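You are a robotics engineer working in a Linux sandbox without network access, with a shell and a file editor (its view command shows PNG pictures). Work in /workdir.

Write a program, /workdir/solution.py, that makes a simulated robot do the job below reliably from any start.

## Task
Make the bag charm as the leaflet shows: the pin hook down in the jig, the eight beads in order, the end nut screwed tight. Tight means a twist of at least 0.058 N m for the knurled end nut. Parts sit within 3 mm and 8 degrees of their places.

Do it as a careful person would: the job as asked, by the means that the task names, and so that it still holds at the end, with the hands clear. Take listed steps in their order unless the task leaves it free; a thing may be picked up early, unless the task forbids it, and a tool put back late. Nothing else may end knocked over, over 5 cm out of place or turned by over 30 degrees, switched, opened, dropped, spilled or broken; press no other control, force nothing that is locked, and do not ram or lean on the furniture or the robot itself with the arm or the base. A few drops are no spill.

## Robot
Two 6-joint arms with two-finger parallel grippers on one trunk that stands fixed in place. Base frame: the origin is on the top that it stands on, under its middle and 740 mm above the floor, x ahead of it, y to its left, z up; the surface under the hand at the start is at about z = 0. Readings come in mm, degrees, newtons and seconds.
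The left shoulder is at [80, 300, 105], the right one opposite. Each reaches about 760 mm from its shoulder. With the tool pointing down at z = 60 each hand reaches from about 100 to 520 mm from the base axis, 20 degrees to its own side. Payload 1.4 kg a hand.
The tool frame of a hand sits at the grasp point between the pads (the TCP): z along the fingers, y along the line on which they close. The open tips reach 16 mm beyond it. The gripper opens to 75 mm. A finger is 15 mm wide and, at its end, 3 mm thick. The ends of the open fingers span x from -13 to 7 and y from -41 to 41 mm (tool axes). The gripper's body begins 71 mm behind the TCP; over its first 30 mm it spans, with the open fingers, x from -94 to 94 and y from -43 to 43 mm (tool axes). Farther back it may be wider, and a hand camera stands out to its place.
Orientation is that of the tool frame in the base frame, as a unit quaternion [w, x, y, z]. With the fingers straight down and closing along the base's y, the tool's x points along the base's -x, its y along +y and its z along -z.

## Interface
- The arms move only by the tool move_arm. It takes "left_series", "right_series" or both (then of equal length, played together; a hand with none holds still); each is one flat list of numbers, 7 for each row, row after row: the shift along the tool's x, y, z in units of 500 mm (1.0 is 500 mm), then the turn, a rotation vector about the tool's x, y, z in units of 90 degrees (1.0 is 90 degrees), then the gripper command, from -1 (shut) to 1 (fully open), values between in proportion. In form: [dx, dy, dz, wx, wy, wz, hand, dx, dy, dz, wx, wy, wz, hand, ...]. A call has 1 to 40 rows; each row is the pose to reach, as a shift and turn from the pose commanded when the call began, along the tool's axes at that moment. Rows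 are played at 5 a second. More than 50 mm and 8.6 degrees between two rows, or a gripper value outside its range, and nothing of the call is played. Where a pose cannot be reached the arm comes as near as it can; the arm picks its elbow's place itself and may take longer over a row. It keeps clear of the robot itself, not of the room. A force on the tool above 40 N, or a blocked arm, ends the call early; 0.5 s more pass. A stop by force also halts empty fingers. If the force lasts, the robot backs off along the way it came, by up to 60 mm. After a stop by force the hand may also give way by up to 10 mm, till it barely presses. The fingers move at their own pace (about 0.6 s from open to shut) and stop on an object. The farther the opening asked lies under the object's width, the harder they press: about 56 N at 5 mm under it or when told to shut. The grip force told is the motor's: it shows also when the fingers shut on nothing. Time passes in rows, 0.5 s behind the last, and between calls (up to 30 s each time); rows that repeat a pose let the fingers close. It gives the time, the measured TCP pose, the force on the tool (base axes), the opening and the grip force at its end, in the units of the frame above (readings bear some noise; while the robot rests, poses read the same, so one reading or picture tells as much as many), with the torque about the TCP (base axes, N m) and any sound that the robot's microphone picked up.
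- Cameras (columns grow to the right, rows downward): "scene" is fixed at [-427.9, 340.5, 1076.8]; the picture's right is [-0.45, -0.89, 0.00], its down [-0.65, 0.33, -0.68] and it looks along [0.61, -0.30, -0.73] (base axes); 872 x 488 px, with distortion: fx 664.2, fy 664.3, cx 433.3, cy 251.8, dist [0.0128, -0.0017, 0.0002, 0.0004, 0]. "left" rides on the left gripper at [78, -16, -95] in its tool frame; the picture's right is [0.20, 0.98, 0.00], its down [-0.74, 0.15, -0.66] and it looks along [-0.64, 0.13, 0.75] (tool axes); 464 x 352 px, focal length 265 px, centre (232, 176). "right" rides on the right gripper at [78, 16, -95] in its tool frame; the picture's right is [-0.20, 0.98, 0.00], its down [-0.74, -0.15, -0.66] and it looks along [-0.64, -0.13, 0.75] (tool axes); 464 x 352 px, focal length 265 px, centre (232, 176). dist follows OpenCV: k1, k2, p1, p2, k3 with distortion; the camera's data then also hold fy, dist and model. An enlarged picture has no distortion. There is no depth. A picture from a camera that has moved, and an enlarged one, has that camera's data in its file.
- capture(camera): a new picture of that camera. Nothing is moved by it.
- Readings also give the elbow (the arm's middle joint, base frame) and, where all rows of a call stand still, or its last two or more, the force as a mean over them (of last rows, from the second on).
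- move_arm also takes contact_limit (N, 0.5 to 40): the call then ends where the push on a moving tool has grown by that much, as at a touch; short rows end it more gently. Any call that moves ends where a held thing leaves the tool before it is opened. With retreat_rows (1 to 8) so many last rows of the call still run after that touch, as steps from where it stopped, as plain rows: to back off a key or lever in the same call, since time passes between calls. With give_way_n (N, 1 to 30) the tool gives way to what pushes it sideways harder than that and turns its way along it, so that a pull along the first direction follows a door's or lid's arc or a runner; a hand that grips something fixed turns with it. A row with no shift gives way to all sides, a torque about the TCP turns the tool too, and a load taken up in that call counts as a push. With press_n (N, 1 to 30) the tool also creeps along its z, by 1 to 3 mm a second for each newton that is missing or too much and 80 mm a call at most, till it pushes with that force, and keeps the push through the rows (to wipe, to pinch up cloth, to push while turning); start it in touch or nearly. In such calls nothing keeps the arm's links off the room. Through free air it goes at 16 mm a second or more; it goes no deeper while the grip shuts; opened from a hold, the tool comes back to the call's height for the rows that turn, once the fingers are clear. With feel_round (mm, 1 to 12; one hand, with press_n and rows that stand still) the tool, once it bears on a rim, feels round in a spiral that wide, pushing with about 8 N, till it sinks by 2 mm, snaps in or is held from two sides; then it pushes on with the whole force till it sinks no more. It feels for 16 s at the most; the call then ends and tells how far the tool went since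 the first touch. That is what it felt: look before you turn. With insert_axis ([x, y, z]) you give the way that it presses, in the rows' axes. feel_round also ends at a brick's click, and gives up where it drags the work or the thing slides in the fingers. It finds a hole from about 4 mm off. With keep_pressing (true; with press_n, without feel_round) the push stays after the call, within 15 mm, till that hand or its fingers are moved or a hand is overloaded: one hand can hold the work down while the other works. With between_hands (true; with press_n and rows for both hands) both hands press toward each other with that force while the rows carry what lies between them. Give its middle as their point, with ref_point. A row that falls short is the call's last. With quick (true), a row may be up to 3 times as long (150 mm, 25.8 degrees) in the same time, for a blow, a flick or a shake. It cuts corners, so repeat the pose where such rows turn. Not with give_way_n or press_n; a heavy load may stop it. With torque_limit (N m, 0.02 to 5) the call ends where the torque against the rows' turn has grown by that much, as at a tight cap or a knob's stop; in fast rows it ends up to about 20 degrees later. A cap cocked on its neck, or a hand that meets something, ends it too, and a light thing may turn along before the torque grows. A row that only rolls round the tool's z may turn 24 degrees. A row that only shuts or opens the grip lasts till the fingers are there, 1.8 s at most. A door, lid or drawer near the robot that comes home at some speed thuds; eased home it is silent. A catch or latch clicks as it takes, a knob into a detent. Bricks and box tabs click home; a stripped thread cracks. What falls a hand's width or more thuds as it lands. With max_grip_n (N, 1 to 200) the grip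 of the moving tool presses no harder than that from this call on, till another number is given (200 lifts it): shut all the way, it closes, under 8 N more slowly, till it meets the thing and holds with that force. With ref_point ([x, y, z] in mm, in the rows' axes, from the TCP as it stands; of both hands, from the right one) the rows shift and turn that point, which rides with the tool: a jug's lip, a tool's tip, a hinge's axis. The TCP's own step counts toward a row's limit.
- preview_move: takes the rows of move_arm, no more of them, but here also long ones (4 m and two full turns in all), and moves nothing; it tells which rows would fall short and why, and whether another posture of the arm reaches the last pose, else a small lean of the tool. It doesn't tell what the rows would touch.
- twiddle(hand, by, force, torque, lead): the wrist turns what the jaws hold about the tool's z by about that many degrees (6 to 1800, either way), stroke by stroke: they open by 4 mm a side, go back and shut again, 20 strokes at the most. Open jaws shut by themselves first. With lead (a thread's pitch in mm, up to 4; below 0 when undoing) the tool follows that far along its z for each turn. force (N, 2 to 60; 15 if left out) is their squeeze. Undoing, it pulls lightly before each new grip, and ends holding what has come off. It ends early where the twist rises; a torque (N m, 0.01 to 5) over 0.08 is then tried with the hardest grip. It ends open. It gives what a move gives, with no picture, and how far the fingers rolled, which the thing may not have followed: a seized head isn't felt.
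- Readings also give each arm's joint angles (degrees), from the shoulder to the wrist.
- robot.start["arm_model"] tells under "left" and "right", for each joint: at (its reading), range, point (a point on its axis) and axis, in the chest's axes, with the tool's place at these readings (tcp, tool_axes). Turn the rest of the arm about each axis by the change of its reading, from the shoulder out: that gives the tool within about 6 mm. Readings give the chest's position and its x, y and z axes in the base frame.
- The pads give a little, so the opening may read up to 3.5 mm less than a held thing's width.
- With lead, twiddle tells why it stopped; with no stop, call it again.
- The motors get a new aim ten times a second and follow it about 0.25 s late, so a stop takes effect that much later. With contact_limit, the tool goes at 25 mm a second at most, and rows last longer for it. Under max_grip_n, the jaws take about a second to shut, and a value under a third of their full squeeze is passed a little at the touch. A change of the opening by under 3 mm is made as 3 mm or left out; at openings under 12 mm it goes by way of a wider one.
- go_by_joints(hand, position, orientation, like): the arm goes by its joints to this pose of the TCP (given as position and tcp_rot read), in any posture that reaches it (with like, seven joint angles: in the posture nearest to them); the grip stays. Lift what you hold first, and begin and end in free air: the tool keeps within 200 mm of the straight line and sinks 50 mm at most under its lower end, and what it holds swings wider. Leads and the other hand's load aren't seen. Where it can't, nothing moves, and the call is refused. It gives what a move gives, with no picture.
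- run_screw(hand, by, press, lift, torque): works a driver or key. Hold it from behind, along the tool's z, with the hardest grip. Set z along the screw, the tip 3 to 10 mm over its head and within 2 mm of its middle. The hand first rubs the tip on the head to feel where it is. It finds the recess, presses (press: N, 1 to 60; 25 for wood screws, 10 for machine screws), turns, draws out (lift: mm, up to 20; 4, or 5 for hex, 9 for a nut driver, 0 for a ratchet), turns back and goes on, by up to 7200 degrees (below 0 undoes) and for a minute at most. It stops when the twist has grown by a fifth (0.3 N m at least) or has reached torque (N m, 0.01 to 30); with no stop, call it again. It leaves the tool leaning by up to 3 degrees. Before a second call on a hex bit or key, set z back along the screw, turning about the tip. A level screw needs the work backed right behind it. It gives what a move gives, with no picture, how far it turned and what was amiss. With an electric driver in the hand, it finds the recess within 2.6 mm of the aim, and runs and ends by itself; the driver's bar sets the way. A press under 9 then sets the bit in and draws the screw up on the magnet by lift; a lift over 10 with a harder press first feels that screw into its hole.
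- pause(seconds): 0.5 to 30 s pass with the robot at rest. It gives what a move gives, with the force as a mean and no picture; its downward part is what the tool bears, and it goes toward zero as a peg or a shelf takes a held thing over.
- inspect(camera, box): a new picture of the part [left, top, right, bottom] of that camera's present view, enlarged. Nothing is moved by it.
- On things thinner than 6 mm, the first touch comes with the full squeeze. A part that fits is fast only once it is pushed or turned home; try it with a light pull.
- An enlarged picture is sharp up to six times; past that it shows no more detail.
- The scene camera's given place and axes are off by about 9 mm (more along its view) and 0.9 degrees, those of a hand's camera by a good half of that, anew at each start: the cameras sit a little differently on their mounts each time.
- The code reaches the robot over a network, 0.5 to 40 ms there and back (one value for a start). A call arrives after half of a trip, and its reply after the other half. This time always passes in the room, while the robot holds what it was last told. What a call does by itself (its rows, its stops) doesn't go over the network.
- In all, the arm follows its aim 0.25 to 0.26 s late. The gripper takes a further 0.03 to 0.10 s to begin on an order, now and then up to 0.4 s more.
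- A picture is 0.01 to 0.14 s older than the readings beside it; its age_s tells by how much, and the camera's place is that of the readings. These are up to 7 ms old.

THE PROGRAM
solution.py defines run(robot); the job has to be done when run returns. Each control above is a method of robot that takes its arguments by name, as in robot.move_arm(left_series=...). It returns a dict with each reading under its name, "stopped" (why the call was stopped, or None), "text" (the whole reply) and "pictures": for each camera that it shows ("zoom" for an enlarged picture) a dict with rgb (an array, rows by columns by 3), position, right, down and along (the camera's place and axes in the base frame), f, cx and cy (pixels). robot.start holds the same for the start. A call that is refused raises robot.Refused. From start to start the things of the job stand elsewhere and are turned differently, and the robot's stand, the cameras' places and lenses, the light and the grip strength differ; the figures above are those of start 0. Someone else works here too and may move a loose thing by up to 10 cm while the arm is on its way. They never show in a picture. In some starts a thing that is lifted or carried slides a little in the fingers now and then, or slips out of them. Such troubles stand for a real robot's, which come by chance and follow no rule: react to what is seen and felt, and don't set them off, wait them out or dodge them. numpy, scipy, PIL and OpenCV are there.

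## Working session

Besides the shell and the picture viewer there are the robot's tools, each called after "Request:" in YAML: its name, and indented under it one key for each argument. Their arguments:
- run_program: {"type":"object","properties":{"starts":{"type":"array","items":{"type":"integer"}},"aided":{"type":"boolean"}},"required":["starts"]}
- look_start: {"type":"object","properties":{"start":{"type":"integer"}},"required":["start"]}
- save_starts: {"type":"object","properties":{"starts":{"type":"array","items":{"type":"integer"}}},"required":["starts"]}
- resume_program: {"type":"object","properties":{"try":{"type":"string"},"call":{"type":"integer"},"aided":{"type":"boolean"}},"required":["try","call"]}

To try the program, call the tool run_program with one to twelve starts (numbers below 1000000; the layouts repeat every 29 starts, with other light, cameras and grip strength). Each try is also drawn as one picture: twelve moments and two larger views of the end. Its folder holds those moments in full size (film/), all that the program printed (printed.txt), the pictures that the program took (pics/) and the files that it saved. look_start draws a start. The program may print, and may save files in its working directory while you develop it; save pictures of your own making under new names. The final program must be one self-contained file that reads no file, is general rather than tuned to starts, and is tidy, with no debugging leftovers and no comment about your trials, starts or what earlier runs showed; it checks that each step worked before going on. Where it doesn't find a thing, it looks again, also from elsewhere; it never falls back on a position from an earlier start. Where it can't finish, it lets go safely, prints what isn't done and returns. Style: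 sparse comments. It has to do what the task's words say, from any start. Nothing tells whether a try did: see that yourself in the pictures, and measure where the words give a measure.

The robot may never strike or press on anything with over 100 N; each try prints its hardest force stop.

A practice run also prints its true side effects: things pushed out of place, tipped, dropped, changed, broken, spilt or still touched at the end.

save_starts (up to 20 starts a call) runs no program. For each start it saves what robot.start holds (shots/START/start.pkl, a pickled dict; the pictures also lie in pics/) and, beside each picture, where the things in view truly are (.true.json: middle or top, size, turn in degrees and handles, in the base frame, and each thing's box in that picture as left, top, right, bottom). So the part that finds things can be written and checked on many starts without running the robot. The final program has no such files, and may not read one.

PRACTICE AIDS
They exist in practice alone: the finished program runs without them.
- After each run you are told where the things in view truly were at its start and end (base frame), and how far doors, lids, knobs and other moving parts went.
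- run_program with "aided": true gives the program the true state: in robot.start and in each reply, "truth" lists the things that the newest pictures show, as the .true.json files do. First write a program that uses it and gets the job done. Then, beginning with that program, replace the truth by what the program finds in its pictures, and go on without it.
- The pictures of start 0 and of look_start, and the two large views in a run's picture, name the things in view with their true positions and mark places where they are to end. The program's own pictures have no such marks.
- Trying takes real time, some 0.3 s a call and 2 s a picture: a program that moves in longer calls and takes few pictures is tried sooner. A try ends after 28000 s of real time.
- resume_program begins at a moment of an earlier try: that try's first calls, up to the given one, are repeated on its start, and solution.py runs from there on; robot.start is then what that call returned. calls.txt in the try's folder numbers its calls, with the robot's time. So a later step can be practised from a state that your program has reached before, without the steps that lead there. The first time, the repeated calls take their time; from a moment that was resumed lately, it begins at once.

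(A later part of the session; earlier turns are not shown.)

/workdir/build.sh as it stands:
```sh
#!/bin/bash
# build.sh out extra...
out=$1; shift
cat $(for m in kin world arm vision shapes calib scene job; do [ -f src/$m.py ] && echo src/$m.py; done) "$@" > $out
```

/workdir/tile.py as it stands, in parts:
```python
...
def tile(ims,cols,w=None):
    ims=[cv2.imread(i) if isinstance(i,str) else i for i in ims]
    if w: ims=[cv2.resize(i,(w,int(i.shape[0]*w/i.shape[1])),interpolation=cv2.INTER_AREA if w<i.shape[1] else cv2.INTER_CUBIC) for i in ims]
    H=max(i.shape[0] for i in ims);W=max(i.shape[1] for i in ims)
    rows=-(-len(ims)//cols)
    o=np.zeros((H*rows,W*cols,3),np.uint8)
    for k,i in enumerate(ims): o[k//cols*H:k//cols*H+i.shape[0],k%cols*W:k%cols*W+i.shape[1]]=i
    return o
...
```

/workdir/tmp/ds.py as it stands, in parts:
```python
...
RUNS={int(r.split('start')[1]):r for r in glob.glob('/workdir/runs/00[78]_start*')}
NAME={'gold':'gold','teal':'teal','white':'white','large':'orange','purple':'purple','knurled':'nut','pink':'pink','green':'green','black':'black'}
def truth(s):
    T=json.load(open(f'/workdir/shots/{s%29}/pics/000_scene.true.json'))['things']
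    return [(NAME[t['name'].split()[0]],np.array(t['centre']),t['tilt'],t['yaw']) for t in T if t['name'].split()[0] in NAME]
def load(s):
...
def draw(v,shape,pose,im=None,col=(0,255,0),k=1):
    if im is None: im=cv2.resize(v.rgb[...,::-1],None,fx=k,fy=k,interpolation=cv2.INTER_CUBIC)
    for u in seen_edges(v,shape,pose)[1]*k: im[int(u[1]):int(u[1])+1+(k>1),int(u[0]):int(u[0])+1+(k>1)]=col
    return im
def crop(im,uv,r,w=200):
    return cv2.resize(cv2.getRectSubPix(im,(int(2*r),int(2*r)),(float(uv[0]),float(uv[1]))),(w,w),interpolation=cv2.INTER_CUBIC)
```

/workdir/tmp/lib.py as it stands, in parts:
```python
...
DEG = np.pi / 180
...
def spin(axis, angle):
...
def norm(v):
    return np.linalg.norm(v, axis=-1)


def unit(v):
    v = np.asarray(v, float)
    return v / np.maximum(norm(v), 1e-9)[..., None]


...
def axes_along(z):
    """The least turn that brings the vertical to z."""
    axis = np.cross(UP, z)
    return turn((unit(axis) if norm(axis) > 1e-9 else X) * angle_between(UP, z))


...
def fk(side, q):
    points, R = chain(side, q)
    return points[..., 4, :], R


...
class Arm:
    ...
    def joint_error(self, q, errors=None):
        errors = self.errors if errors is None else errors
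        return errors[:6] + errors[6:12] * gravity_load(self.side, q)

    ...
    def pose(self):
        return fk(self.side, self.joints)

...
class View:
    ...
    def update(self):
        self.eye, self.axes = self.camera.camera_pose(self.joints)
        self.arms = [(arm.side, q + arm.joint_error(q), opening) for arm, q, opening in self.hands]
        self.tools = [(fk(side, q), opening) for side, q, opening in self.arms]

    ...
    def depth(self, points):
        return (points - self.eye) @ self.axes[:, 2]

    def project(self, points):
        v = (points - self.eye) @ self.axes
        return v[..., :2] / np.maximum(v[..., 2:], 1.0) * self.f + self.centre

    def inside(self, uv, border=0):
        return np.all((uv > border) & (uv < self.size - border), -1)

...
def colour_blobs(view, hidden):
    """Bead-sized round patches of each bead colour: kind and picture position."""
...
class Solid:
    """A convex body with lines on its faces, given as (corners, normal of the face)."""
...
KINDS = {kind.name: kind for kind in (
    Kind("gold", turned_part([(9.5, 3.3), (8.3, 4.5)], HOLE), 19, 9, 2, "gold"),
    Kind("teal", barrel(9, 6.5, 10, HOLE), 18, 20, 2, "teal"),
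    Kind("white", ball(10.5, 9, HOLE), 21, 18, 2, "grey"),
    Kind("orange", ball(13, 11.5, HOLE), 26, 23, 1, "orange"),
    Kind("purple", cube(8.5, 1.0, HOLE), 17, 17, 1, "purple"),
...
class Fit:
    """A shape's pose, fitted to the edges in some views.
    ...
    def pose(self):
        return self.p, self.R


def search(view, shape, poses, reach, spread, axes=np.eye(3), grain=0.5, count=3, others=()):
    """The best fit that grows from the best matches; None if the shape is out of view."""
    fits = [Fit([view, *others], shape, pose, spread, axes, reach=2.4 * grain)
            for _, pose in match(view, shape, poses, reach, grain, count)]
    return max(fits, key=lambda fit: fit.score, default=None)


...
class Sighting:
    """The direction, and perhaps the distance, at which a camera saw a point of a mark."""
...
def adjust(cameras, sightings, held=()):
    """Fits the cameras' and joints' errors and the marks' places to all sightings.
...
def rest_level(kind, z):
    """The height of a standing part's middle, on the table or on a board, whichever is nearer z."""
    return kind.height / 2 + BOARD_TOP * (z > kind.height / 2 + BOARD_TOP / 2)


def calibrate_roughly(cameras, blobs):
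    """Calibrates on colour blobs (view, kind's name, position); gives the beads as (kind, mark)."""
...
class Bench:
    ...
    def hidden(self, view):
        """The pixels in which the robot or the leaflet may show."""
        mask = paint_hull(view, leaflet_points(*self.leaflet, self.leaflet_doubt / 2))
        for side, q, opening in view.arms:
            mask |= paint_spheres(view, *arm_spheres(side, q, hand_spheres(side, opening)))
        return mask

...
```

View /workdir/shots/6/pics/000_scene.png

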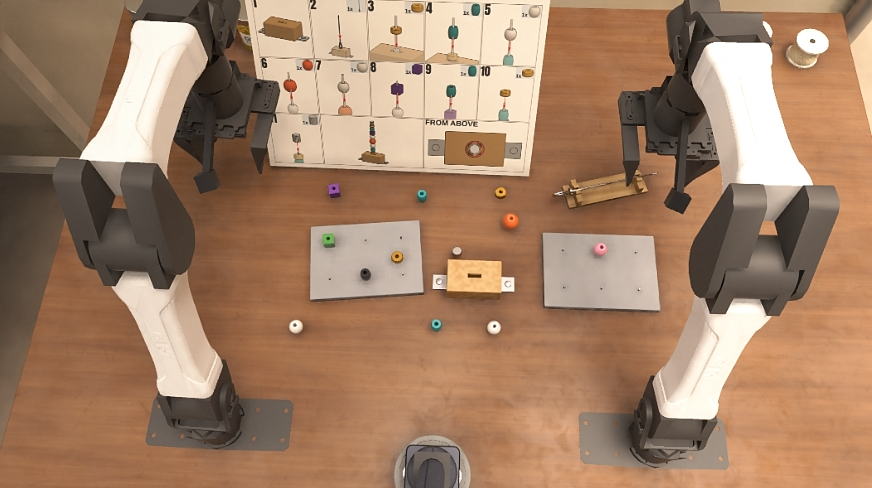

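```bash
cd /workdir && ls tmp; cat tile.py; ls runs/006_start26 runs/006_start26/pics | head -80; cat shots/6/pics/000_scene.true.json | head -c 5000
```

```text
a.png
b.png
calib.py
ds.py
k.py
lib.py
m0.jpg
m1.jpg
m2.jpg
m3.jpg
m4.jpg
import sys,cv2,numpy as np
def tile(ims,cols,w=None):
    ims=[cv2.imread(i) if isinstance(i,str) else i for i in ims]
    if w: ims=[cv2.resize(i,(w,int(i.shape[0]*w/i.shape[1])),interpolation=cv2.INTER_AREA if w<i.shape[1] else cv2.INTER_CUBIC) for i in ims]
    H=max(i.shape[0] for i in ims);W=max(i.shape[1] for i in ims)
    rows=-(-len(ims)//cols)
    o=np.zeros((H*rows,W*cols,3),np.uint8)
    for k,i in enumerate(ims): o[k//cols*H:k//cols*H+i.shape[0],k%cols*W:k%cols*W+i.shape[1]]=i
    return o
if __name__=='__main__':
    out,cols,w=sys.argv[1],int(sys.argv[2]),int(sys.argv[3])
    ims=[]
    for f in sys.argv[4:]:
        i=cv2.imread(f)
        if w: i=cv2.resize(i,(w,int(i.shape[0]*w/i.shape[1])),interpolation=cv2.INTER_AREA if w<i.shape[1] else cv2.INTER_CUBIC)
        cv2.putText(i,f.split('/')[-1][:-4],(3,12),0,.45,(0,255,255),1); ims.append(i)
    cv2.imwrite(out,tile(ims,cols))
runs/006_start26:
calls.txt
film
film.png
log.pkl
pics
printed.txt
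solution.py

runs/006_start26/pics:
000_left.json
000_left.png
000_right.json
000_right.png
000_scene.json
000_scene.png
007_left.json
007_left.png
008_zoom.json
008_zoom.png
009_zoom.json
009_zoom.png
011_zoom.json
011_zoom.png
013_zoom.json
013_zoom.png
014_zoom.json
014_zoom.png
016_zoom.json
016_zoom.png
017_zoom.json
017_zoom.png
020_zoom.json
020_zoom.png
021_zoom.json
021_zoom.png
023_zoom.json
023_zoom.png
024_zoom.json
024_zoom.png
026_zoom.json
026_zoom.png
027_zoom.json
027_zoom.png
033_right.json
033_right.png
034_zoom.json
034_zoom.png
039_left.json
039_left.png
040_zoom.json
040_zoom.png
045_right.json
045_right.png
046_zoom.json
046_zoom.png
051_right.json
051_right.png
052_zoom.json
052_zoom.png
057_right.json
057_right.png
058_zoom.json
058_zoom.png
063_right.json
063_right.png
064_zoom.json
064_zoom.png
069_right.json
069_right.png
070_zoom.json
070_zoom.png
075_right.json
075_right.png
076_zoom.json
076_zoom.png
081_right.json
081_right.png
082_zoom.json
082_zoom.png
{"time_s": 0.0, "things": [{"name": "charm pin", "centre": [446.0, -253.0, 22.0], "size": [18.0, 12.0, 174.0], "yaw": 15.0, "tilt": 90, "foot_top_z": [11.0, 32.0], "box": [552, 172, 659, 197]}, {"name": "gold disc bead", "centre": [313.0, 67.0, 15.0], "size": [19.0, 19.0, 9.0], "yaw": 126.0, "tilt": 0, "foot_top_z": [10.0, 19.0], "box": [391, 251, 404, 263]}, {"name": "teal barrel bead", "centre": [420.0, 34.0, 10.0], "size": [18.0, 18.0, 20.0], "yaw": -36.0, "tilt": 0, "foot_top_z": [0.0, 20.0], "box": [417, 190, 428, 203]}, {"name": "white round bead", "centre": [200.0, 209.0, 9.0], "size": [21.0, 21.0, 18.0], "yaw": 91.0, "tilt": 0, "foot_top_z": [0.0, 18.0], "box": [289, 320, 303, 334]}, {"name": "large orange bead", "centre": [381.0, -105.0, 12.0], "size": [26.0, 26.0, 23.0], "yaw": -173.0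, "tilt": 0, "foot_top_z": [0.0, 23.0], "box": [503, 213, 519, 229]}, {"name": "white round bead", "centre": [210.0, -81.0, 9.0], "size": [21.0, 21.0, 18.0], "yaw": -160.0, "tilt": 0, "foot_top_z": [0.0, 18.0], "box": [487, 320, 501, 335]}, {"name": "purple cube bead", "centre": [426.0, 175.0, 9.0], "size": [17.0, 17.0, 17.0], "yaw": -78.0, "tilt": 0, "foot_top_z": [0.0, 17.0], "box": [328, 183, 341, 198]}, {"name": "teal barrel bead", "centre": [209.0, 3.0, 10.0], "size": [18.0, 18.0, 20.0], "yaw": -151.0, "tilt": 0, "foot_top_z": [0.0, 20.0], "box": [431, 320, 442, 332]}, {"name": "gold disc bead", "centre": [433.0, -90.0, 5.0], "size": [19.0, 19.0, 9.0], "yaw": 113.0, "tilt": 0, "foot_top_z": [0.0, 9.0], "box": [495, 187, 506, 199]}, {"name": "knurled end nut", "centre": [327.0, -24.0, 8.0], "size": [15.0, 15.0, 15.0], "yaw": -45.0, "tilt": 0, "foot_top_z": [0.0, 15.0], "box": [452, 247, 462, 258]}, {"name": "pink round bead", "centre": [335.0, -240.0, 19.0], "size": [21.0, 21.0, 18.0], "yaw": -90.0, "tilt": 0, "foot_top_z": [10.0, 28.0], "box": [593, 243, 607, 256]}, {"name": "pin rest", "centre": [447.0, -256.0, 13.0], "size": [130.0, 40.0, 25.0], "yaw": -75.0, "tilt": 0, "foot_top_z": [0.0, 25.0], "box": [562, 170, 648, 209]}, {"name": "bead board", "centre": [305.0, -240.0, 8.0], "size": [170.0, 120.0, 16.0], "yaw": -90.0, "tilt": 0, "foot_top_z": [0.0, 16.0], "box": [542, 233, 660, 312]}, {"name": "green cube bead", "centre": [335.0, 173.0, 19.0], "size": [17.0, 17.0, 17.0], "yaw": -84.0, "tilt": 0, "foot_top_z": [10.0, 27.0], "box": [322, 234, 335, 248]}, {"name": "bead board", "centre": [311.0, 115.0, 8.0], "size": [170.0, 120.0, 16.0], "yaw": -84.0, "tilt": 0, "foot_top_z": [0.0, 16.0], "box": [310, 220, 424, 301]}, {"name": "black barrel bead", "centre": [281.0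, 112.0, 20.0], "size": [18.0, 18.0, 20.0], "yaw": -84.0, "tilt": 0, "foot_top_z": [10.0, 30.0], "box": [360, 268, 371, 281]}]}
```

```bash
cd /workdir && ./build.sh tmp/lib.py && cat > tmp/t1.py <<'E'
from ds import *
s=int(sys.argv[1])
b,V=load(s)
t=time.time()
blobs=[(v,k,uv) for v in V if v.tag in('tile','survey') for k,uv,_ in colour_blobs(v,b.hidden(v))]
beads=calibrate_roughly(b.cameras,blobs)
for v in V: v.update()
print('cal',time.time()-t,len(beads))
ims=[]
for v in V:
    if v.tag!='blob': continue
    k=KINDS[v.e['kind']]
    c=[m for kk,m in beads if kk is k and v.inside(v.project(m.state[:3]))]
    if not c: continue
    p=c[0].state[:3]
    t=time.time()
    poses=[(p,spin(2,a*DEG)) for a in (np.arange(0,90,10) if k.name in('purple','green') else [0])]
    f=search(v,k.shape,poses,8,[20,20,20,.01,.01,1])
    if f is None: continue
    im=draw(v,k.shape,f.pose,k=2)
    r=18*v.f/v.depth(f.p)*2
    im=crop(im,v.project(f.p)*2,r,200)
    cv2.putText(im,'%.2f %.3f %d'%(f.score,norm(f.p-v.eye)/norm(p-v.eye),norm(p-v.eye)),(2,12),0,.45,(0,255,255),1)
    ims.append((k.name,im)); dt=time.time()-t
print(dt,len(ims))
ims.sort(key=lambda x:x[0])
cv2.imwrite('a.png',tile([i for _,i in ims][::max(1,len(ims)//40)][:48],8))
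E
cd tmp && python t1.py 26
```

```text
cal 3.9924683570861816 10
0.055768489837646484 56
```

View /workdir/tmp/a.png

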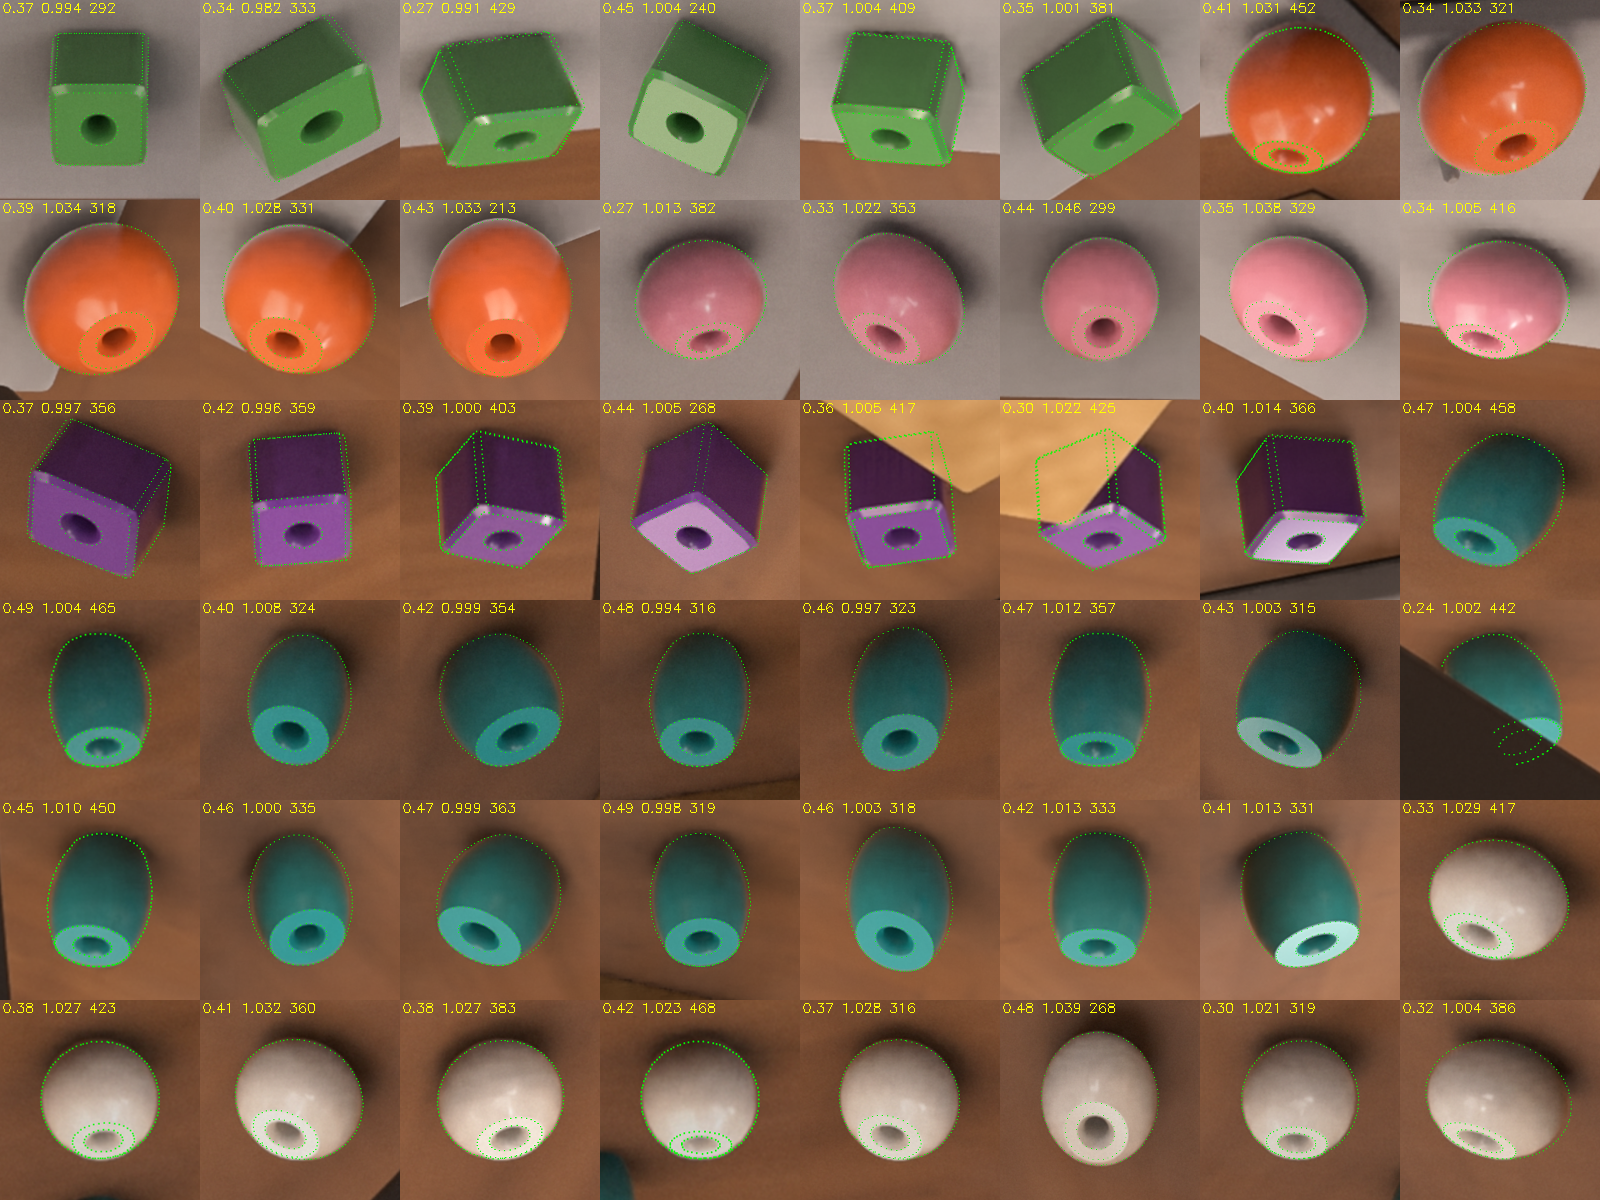

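```bash
cd /workdir && cat >> tmp/ds.py <<'E'
def rough(s):
    b,V=load(s)
    blobs=[(v,k,uv) for v in V if v.tag in('tile','survey') for k,uv,_ in colour_blobs(v,b.hidden(v))]
    beads=calibrate_roughly(b.cameras,blobs)
    for v in V: v.update()
    return b,V,beads
def fine(b,V,beads,use_truth=None,dist=False):
    S=[]
    for v in V:
        if v.tag not in('blob','tile'): continue
        for k,m in beads:
            p=m.state[:3]
            if not v.inside(v.project(p),14*v.f/v.depth(p)): continue
            poses=[(p,spin(2,a*DEG)) for a in (np.arange(0,90,10) if k.name in('purple','green') else [0])]
            f=search(v,k.shape,poses,6,[20,20,20,.01,.01,1] if v.tag=='blob' else [5,5,5,.01,.01,1],count=2)
            if f is None or f.score<.27: continue
            s=Sighting(v,m,v.project(f.p),.5,distance=norm(f.p-v.eye) if dist and v.tag=='blob' else None); s.view=v; s.fit=f; s.kind=k; S.append(s)
    for k,m in beads: m.level=rest_level(k,m.state[2]-2); m.doubt=.5
    adjust(b.cameras,S)
    for v in V: v.update()
    return S
E
cat > tmp/t2.py <<'E'
from ds import *
out={}
for s in map(int,sys.argv[1:]):
    b,V,beads=rough(s); S=fine(b,V,beads); T=truth(s)
    r={c.side:[] for c in b.cameras}
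    for x in S:
        v=x.view; p=x.mark.state[:3]; r[x.camera.side].append(norm(np.cross(p-v.eye,v.axes@x.direction)))
    print(s,len(S),{k:(len(a),np.median(a).round(2),np.percentile(a,90).round(2)) for k,a in r.items()})
    P=[];Q=[]
    for k,m in beads:
        t=min([t for t in T if t[0]==k.name],key=lambda t:norm(t[1]-m.state[:3])); 
        if norm(t[1]-m.state[:3])<30: P.append(m.state[:3]);Q.append(t[1])
    P=np.array(P);Q=np.array(Q); R=Rotation.align_vectors(Q-Q.mean(0),P-P.mean(0))[0]
    print('  shift',(P-Q).mean(0),'rot',R.as_rotvec()/DEG,'resid',norm(R.apply(P-P.mean(0))-(Q-Q.mean(0))),'scale',norm(P-P.mean(0)).sum()/norm(Q-Q.mean(0)).sum())
    for a in b.arms.values(): print('  ',a.errors[:12]/DEG,a.errors[12:15],a.errors[15:]/DEG)
    for k in KINDS:
        q=[norm(x.fit.p-x.view.eye)/norm(x.mark.state[:3]-x.view.eye) for x in S if x.kind.name==k and x.view.tag=='blob']
        if q: print('  %s %.3f±%.3f'%(k,np.median(q),np.std(q)),end='')
    print()
E
cd tmp && time python t2.py 26 0 8
```

```text
26 74 {'scene': (12, np.float64(0.15), np.float64(0.53)), 'left': (33, np.float64(0.23), np.float64(0.83)), 'right': (29, np.float64(0.19), np.float64(0.46))}Traceback (most recent call last):
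  File "/workdir/tmp/t2.py", line 11, in <module>
    t=min([t for t in T if t[0]==k.name],key=lambda t:norm(t[1]-m.state[:3]));
ValueError: min() iterable argument is empty

real	0m10.684s
user	0m11.974s
sys	0m0.600s
```

```bash
cd /workdir/tmp && python - <<'E'
import re
s=open('ds.py').read()
s=s.replace("""    T=json.load(open(f'/workdir/shots/{s%29}/pics/000_scene.true.json'))['things']
""","""    T=things(s)
""")
s=s.replace("def truth(s):","""def things(s):
    T=[]
    for c in ('scene','left','right'):
        for t in json.load(open(f'/workdir/shots/{s%29}/pics/000_{c}.true.json'))['things']:
            if not any(u['name']==t['name'] and u['centre']==t['centre'] for u in T): T.append(t)
    return T
def truth(s):""")
open('ds.py','w').write(s)
s=open('t2.py').read()
s=s.replace("key=lambda t:norm(t[1]-m.state[:3]));","key=lambda t:norm(t[1]-m.state[:3]),default=(0,np.zeros(3)));").replace("np.median(a).round(2),np.percentile(a,90).round(2)","float(np.median(a).round(2)),float(np.percentile(a,90).round(2))")
open('t2.py','w').write(s)
E
time python t2.py 26 0 8
```

```text
26 74 {'scene': (12, 0.15, 0.53), 'left': (33, 0.23, 0.83), 'right': (29, 0.19, 0.46)}
  shift [-0.36 -1.98 -0.26] rot [ 0.05 -0.41  0.34] resid [1.03 0.85 0.55 0.92 0.83 0.88 0.7  1.44] scale 0.9988076678346428
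   [-0.83  0.38 -0.04 -0.85 -1.25 -2.49 -0.    0.04 -0.01 -0.07 -0.13 -0.  ] [-10.57   1.77   8.02] [0.08 0.38 0.25]
   [ 0.63  0.11  0.31 -0.98  1.63 -0.93 -0.    0.03  0.1  -0.08 -0.47 -0.  ] [-14.3   -0.04   4.31] [ 0.78 -0.47 -0.48]
  teal 1.008±0.006  white 1.028±0.010  orange 1.036±0.003  purple 1.007±0.008  pink 1.027±0.015  green 1.002±0.007
0 78 {'scene': (11, 0.49, 0.79), 'left': (30, 0.19, 0.28), 'right': (37, 0.36, 1.37)}
  shift [ 1.35 -0.11 -0.26] rot [ 0.08 -0.48  0.42] resid [0.52 1.2  0.37 0.37 0.84 0.64 0.59 0.71 0.47 0.37] scale 0.9981110951122248
   [-1.02  0.31 -0.24 -1.28 -1.43 -2.02 -0.    0.05  0.01 -0.06  0.43 -0.  ] [ 1.15  1.36 -7.37] [-0.1   0.58  0.41]
   [-0.1   0.24 -0.03 -0.57 -0.42  0.3  -0.    0.06 -0.    0.01  0.81 -0.  ] [ 8.84  7.23 -3.95] [-0.24 -0.24 -0.37]
  gold 1.054±0.030  teal 1.008±0.013  white 1.036±0.012  orange 1.016±0.012  purple 1.002±0.004  pink 1.025±0.008  green 0.984±0.007
8 55 {'scene': (10, 0.37, 0.65), 'left': (26, 0.2, 0.65), 'right': (19, 0.15, 0.33)}
  shift [-1.32  0.12 -0.26] rot [ 0.06 -0.3   0.1 ] resid [0.63 0.92 0.44 1.79 1.5  1.45 0.81 0.83 1.85 1.05] scale 1.002960924096953
   [-1.    1.09 -0.2  -0.72 -1.47  1.56  0.   -0.01 -0.05 -0.23  0.31  0.  ] [ 2.49 -0.19  0.7 ] [-0.14  0.42  0.4 ]
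   [ 0.38  0.93 -0.01 -0.35  0.94 -0.35 -0.   -0.03  0.    0.    0.07 -0.  ] [ 9.1  -1.28 -6.59] [-0.47 -0.06  0.01]
  gold 1.066±0.002  teal 1.004±0.005  white 1.024±0.011  orange 1.015±0.004  purple 1.003±0.005  pink 1.006±0.000  green 1.003±0.013
real	0m26.480s
user	0m31.291s
sys	0m0.825s
```

```bash
cd /workdir/tmp && cat > t3.py <<'E'
from ds import *
import multiprocessing as mp
def go(s):
    b,V,beads=rough(s); S=fine(b,V,beads); T=truth(s)
    P=[];Q=[]
    for k,m in beads:
        t=min([t for t in T if t[0]==k.name],key=lambda t:norm(t[1]-m.state[:3]),default=(0,np.zeros(3)))
        if norm(t[1]-m.state[:3])<30 and sum(x.mark is m for x in S)>1: P.append(m.state[:3]);Q.append(t[1])
    P=np.array(P);Q=np.array(Q)
    r=[norm(np.cross(x.mark.state[:3]-x.view.eye,x.view.axes@x.direction)) for x in S]
    print(s,len(S),np.percentile(r,[50,90]),'shift',(P-Q).mean(0),'max',norm(P-Q).max().round(1),flush=True)
    pickle.dump(dict(errors=[c.errors for c in b.cameras],beads=[(k.name,m.state) for k,m in beads],S=[(V.index(x.view),x.kind.name,x.fit.pose,x.mark.state[:3]) for x in S]),open(f'cal{s}.pkl','wb'))
with mp.Pool(2) as p: p.map(go,sorted(RUNS))
E
cat >> ds.py <<'E'
def cal(s):
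    b,V=load(s); C=pickle.load(open(f'/workdir/tmp/cal{s}.pkl','rb'))
    for c,e in zip(b.cameras,C['errors']): c.errors=e
    for v in V: v.update()
    return b,V,C
E
OMP_NUM_THREADS=1 OPENBLAS_NUM_THREADS=1 python t3.py
```

```text
5 45 [0.24 1.07] shift [-3.27  6.55  3.49] max 13.0
0 78 [0.23 1.01] shift [ 1.35 -0.11 -0.26] max 3.6
3 45 [0.23 0.96] shift [10.59 -7.92  0.99] max 22.0
8 55 [0.18 0.61] shift [-1.32  0.12 -0.26] max 2.8
11 42 [0.2  1.45] shift [-12.02  -5.46   1.69] max 17.9
17 56 [0.17 0.85] shift [-16.07   2.21  -0.23] max 18.2
21 49 [0.23 1.52] shift [-14.83  -0.63  -0.23] max 17.9
15 64 [0.25 1.3 ] shift [-11.66   5.8    0.76] max 18.9
25 57 [0.23 1.15] shift [-10.15  -3.07  -0.24] max 14.8
26 74 [0.19 0.63] shift [-0.46 -2.2  -0.18] max 3.3
```

```bash
cd /workdir/tmp && cat > t4.py <<'E'
from ds import *
ims=[]
for s in (17,26):
    b,V,C=cal(s)
    print(s,[ (a.errors[:6]/DEG, a.errors[12:15], a.mount[0]) for a in b.arms.values()])
    for v in V:
        if v.tag=='finger' and v.camera.side=='right':
            im=v.rgb[...,::-1].copy(); im=(255*(im/255.)**.55).astype(np.uint8)
            p,R=fk('right',v.joints+v.camera.joint_error(v.joints)); o=v.e['opening']
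            for sg in(-1,1):
                for x,z in((6,16),(-5,16),(7,0)):
                    cv2.circle(im,tuple(v.project(p+R@[x,sg*o/2,z]).astype(int)),3,(0,255,0),-1)
            ims.append(im)
cv2.imwrite('a.png',tile(ims,5,310))
E
python t4.py
```

```text
17 [(array([ 0.18, -0.73,  0.97,  2.59, -0.47, -4.34]), array([-5.49,  2.5 , -0.31]), array([ 78.12, -16.28, -94.35])), (array([ 1.02, -0.19,  0.26,  1.69,  1.16,  3.32]), array([ 6.92,  2.77, -6.69]), array([ 77.9 ,  16.44, -95.2 ]))]
26 [(array([-0.83,  0.39, -0.05, -0.84, -1.25, -2.49]), array([-10.55,   1.76,   8.04]), array([ 77.63, -16.23, -94.97])), (array([ 0.63,  0.11,  0.32, -0.99,  1.63, -0.92]), array([-14.3 ,  -0.03,   4.31]), array([ 78.17,  15.88, -95.22]))]
```

View /workdir/tmp/a.png

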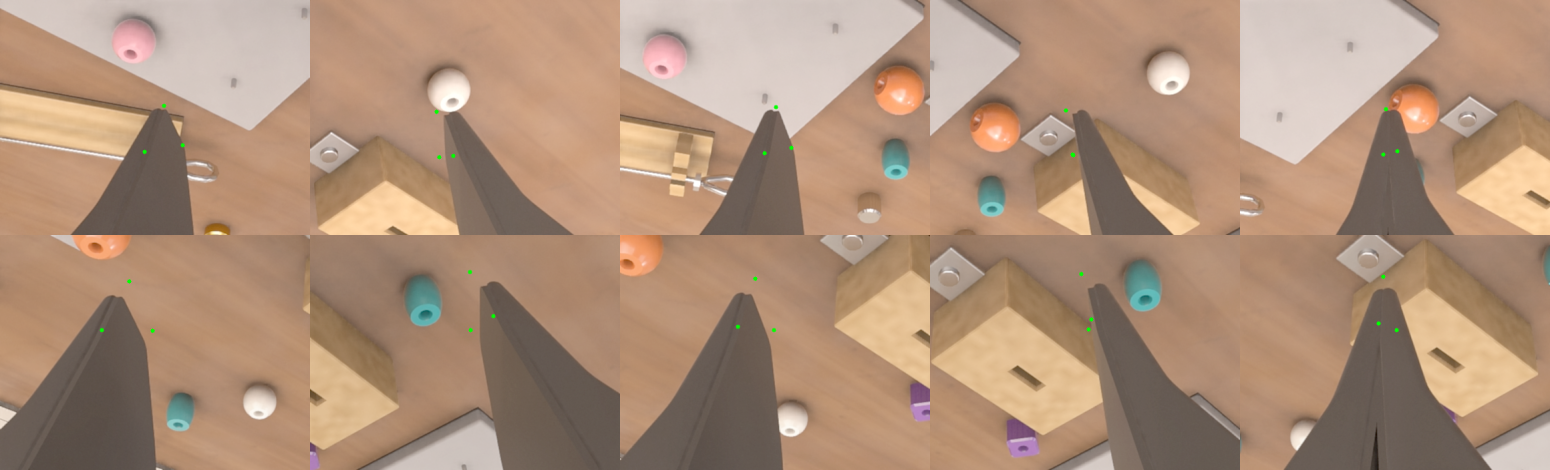

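```bash
cd /workdir/tmp && cat > t4.py <<'E'
from ds import *
ims=[]
for s in (17,25):
    b,V,C=cal(s)
    for v in V:
        if v.tag=='finger' and v.camera.side=='right':
            im=v.rgb[...,::-1].copy(); im=(255*np.clip(im/150.,0,1)**.7).astype(np.uint8)
            p,R=fk('right',v.joints+v.camera.joint_error(v.joints)); o=v.e['opening']
            ims.append(crop(im,v.project(p+R@[5,v.e['s']*(o/2+1),12]),60,300))
cv2.imwrite('a.png',tile(ims,5))
E
python t4.py
```

```text
(no output)
```

View /workdir/tmp/a.png

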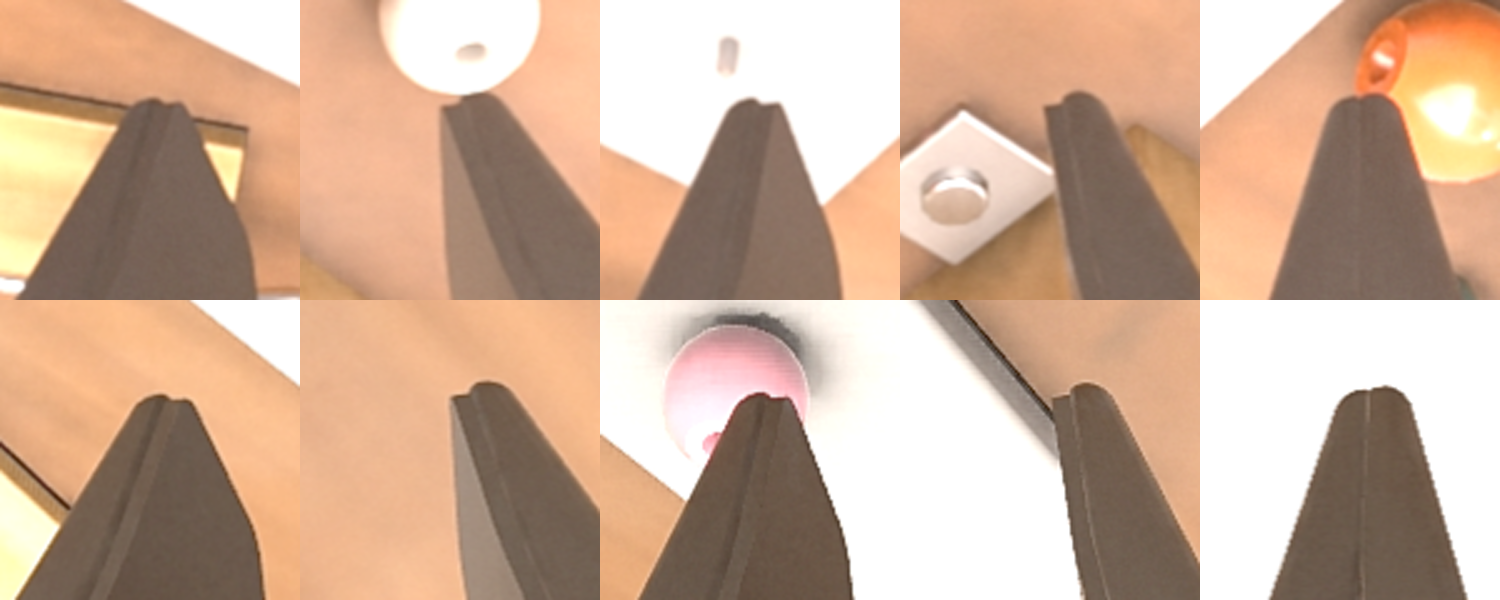

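```bash
cd /workdir/tmp && cat > t5.py <<'E'
from ds import *
from scipy.optimize import minimize
F=[]
for s in sorted(RUNS):
    b,V,C=cal(s)
    for v in V:
        if v.tag=='finger' and v.e['s']:
            v.pose=fk(v.camera.side,v.joints+v.camera.joint_error(v.joints)); v.tools=[]; v.s=s; F.append(v)
def shape(a,s):
    P=[(a[0],0,a[1]),(-5,0,a[1]),(a[2],0,2),(a[3],0,2),(6,a[4],16),(6,a[5],16),(5.9,a[6],a[7]),(7,a[8],2),(-15,a[8],2),(-5,a[6],a[7])]
    return Solid((np.array(P)-[6,2,16])*[1,s,1],[],0.25)
def fit(v,sh,first=False):
    p,R=v.pose; s=v.e['s']
    if first: v.p=search(v,sh,[(p+R@[6,s*(v.e['opening']/2+2),16],R)],8,[5,5,.01,1e-4,1e-4,1e-4],axes_along(unit(p+R@[6,s*(v.e['opening']/2+2),16]-v.eye)),grain=.25).p
    return Fit([v],sh,(v.p,R),[5,5,.01,1e-4,1e-4,1e-4],axes_along(unit(v.p-v.eye)),reach=.4)
a=np.array([5.5,15.8,6.5,-15,1.7,2.6,3.4,15,5])
for v in F: fit(v,shape(a,v.e['s']),True)
def sc(a):
    sh={s:shape(a,s) for s in(-1,1)}
    return np.mean([fit(v,sh[v.e['s']]).score for v in F[::3]])
best=sc(a);print(best)
for st in(.4,.4,.2,.2,.1):
    for i in range(len(a)):
        for d in(st,-st):
            while True:
                c=a.copy();c[i]+=d*(3 if i==3 else 1);r=sc(c)
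                if r>best+1e-4: best,a=r,c
                else: break
    print(best,a)
ims=[]
for i in range(0,len(F),4):
    G=F[i:i+4]; fs=[fit(v,shape(a,v.e['s'])) for v in G]
    # camera place in tool from 4 rays
    R=G[0].pose[1]; A=np.zeros((3,3));B=np.zeros(3); rays=[]
    for v,f in zip(G,fs):
        d=unit((f.p-v.eye)@v.pose[1]); pt=np.array([6,v.e['s']*(v.e['opening']/2+2),16]); M=np.eye(3)-np.outer(d,d); A+=M;B+=M@pt; rays.append((M,pt))
    c=np.linalg.solve(A,B); arm=G[0].camera
    print(G[0].s,arm.side,[round(v.e['opening'],1) for v in G],np.array([f.score for f in fs]),'res',np.array([norm(M@(c-pt)) for M,pt in rays]),'tips',(c-arm.mount[0])@arm.mount[1],'BA',arm.errors[12:15]@arm.mount[1])
    if i%24==0: ims+=[crop(draw(v,shape(a,v.e['s']),f.pose,k=2),v.project(f.p)*2+[0,60],120,240) for v,f in zip(G,fs)]
cv2.imwrite('a.png',tile(ims[:12],6))
E
time python t5.py
```

```text
0.4623691278567494
0.5322648051080834 [  5.9  15.    6.5 -16.2   1.7   3.    3.   15.    5. ]
0.5322648051080834 [  5.9  15.    6.5 -16.2   1.7   3.    3.   15.    5. ]
0.5362161420076742 [  5.9  15.    6.5 -16.2   1.7   3.    3.2  15.2   4.8]
0.5384969959839908 [  5.7  15.    6.5 -16.2   1.7   3.    3.2  15.2   4.8]
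0.5430023783379883 [  5.8  15.1   6.5 -16.5   1.9   3.    3.2  15.1   4.8]
0 left [75.0, 75.0, 40.0, 40.0] [0.52 0.54 0.39 0.57] res [0.16 0.22 0.22 0.16] tips [ 2.12  3.79 -5.17] BA [ 1.56  4.18 -6.1 ]
0 right [75.0, 75.0, 40.0, 40.0] [0.51 0.59 0.54 0.5 ] res [0.1  0.11 0.08 0.12] tips [ 3.89 -5.66 -8.76] BA [ 5.31 -5.07 -9.62]
3 left [75.0, 75.0, 40.0, 40.0] [0.53 0.55 0.53 0.56] res [0.04 0.03 0.07 0.05] tips [ 0.35 -0.7  -1.34] BA [ 1.02  2.32 -1.82]
3 right [75.0, 75.0, 40.0, 40.0] [0.5  0.58 0.57 0.44] res [0.03 0.02 0.04 0.04] tips [-1.61 -0.94 16.32] BA [-1.17  3.09 13.13]
5 left [75.0, 75.0, 40.0, 40.0] [0.58 0.59 0.58 0.62] res [0.11 0.11 0.05 0.05] tips [ 0.33 -4.03 -1.98] BA [ 0.56  1.56 -4.26]
5 right [75.0, 75.0, 40.0, 40.0] [0.55 0.57 0.58 0.47] res [0.03 0.04 0.02 0.02] tips [ 1.04  4.66 -4.65] BA [ 1.22 12.41 -7.64]
8 left [75.0, 75.0, 40.0, 40.0] [0.53 0.55 0.51 0.58] res [0.13 0.14 0.12 0.11] tips [ 1.07 -2.27  2.52] BA [ 0.29 -2.32 -1.1 ]
8 right [75.0, 75.0, 40.0, 40.0] [0.57 0.57 0.57 0.51] res [0.12 0.11 0.06 0.07] tips [-2.64 -2.63 -7.49] BA [ -3.08  -2.22 -10.66]
11 left [75.1, 75.1, 40.0, 40.0] [0.5  0.5  0.49 0.55] res [0.42 0.43 0.27 0.24] tips [-1.96 -2.73 -5.05] BA [-4.22 -3.81 -5.52]
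11 right [75.1, 75.1, 40.0, 40.0] [0.53 0.6  0.52 0.58] res [0.13 0.12 0.02 0.05] tips [-6.41 -1.12  0.18] BA [-6.5   0.15 -0.54]
15 left [74.9, 74.9, 39.9, 39.9] [0.56 0.56 0.52 0.58] res [0.05 0.02 0.04 0.07] tips [ 4.58 -2.79 -0.5 ] BA [ 2.38  0.05 -2.83]
15 right [74.9, 74.9, 39.9, 39.9] [0.53 0.52 0.55 0.52] res [0.32 0.29 0.15 0.18] tips [-4.14  4.86  0.71] BA [-5.    6.98 -1.88]
17 left [75.0, 75.0, 39.9, 39.9] [0.56 0.54 0.47 0.58] res [0.06 0.05 0.11 0.09] tips [1.19 4.71 3.38] BA [1.34 4.63 3.64]
17 right [75.0, 75.0, 39.9, 39.9] [0.49 0.59 0.57 0.43] res [0.02 0.05 0.06 0.08] tips [ 0.36 -1.54 -8.95] BA [ 1.3  -1.17 -9.86]
21 left [75.0, 75.0, 40.0, 40.0] [0.54 0.53 0.51 0.56] res [0.16 0.18 0.12 0.1 ] tips [-1.11  0.69 -4.21] BA [-1.82  4.52 -5.37]
21 right [75.0, 75.0, 40.0, 40.0] [0.56 0.55 0.59 0.52] res [0.1  0.07 0.05 0.08] tips [-7.79  2.89 -6.6 ] BA [-7.16  4.01 -7.04]
25 left [74.9, 74.9, 40.0, 40.0] [0.56 0.56 0.53 0.59] res [0.01 0.03 0.06 0.06] tips [3.18 2.47 1.99] BA [ 4.04  2.59 -0.2 ]
25 right [74.9, 74.9, 40.0, 40.0] [0.51 0.55 0.56 0.49] res [0.09 0.2  0.07 0.06] tips [  4.15  -0.58 -12.99] BA [  5.59  -0.62 -14.04]
26 left [75.0, 75.0, 40.0, 40.0] [0.55 0.52 0.45 0.56] res [0.11 0.14 0.15 0.11] tips [ 1.23  0.51 15.12] BA [-0.4   2.79 13.09]
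26 right [75.0, 75.0, 40.0, 40.0] [0.52 0.55 0.55 0.4 ] res [0.07 0.09 0.03 0.03] tips [ 2.61  5.06 15.86] BA [ 2.87  7.74 12.44]
real	0m58.078s
user	0m57.014s
sys	0m0.947s
```

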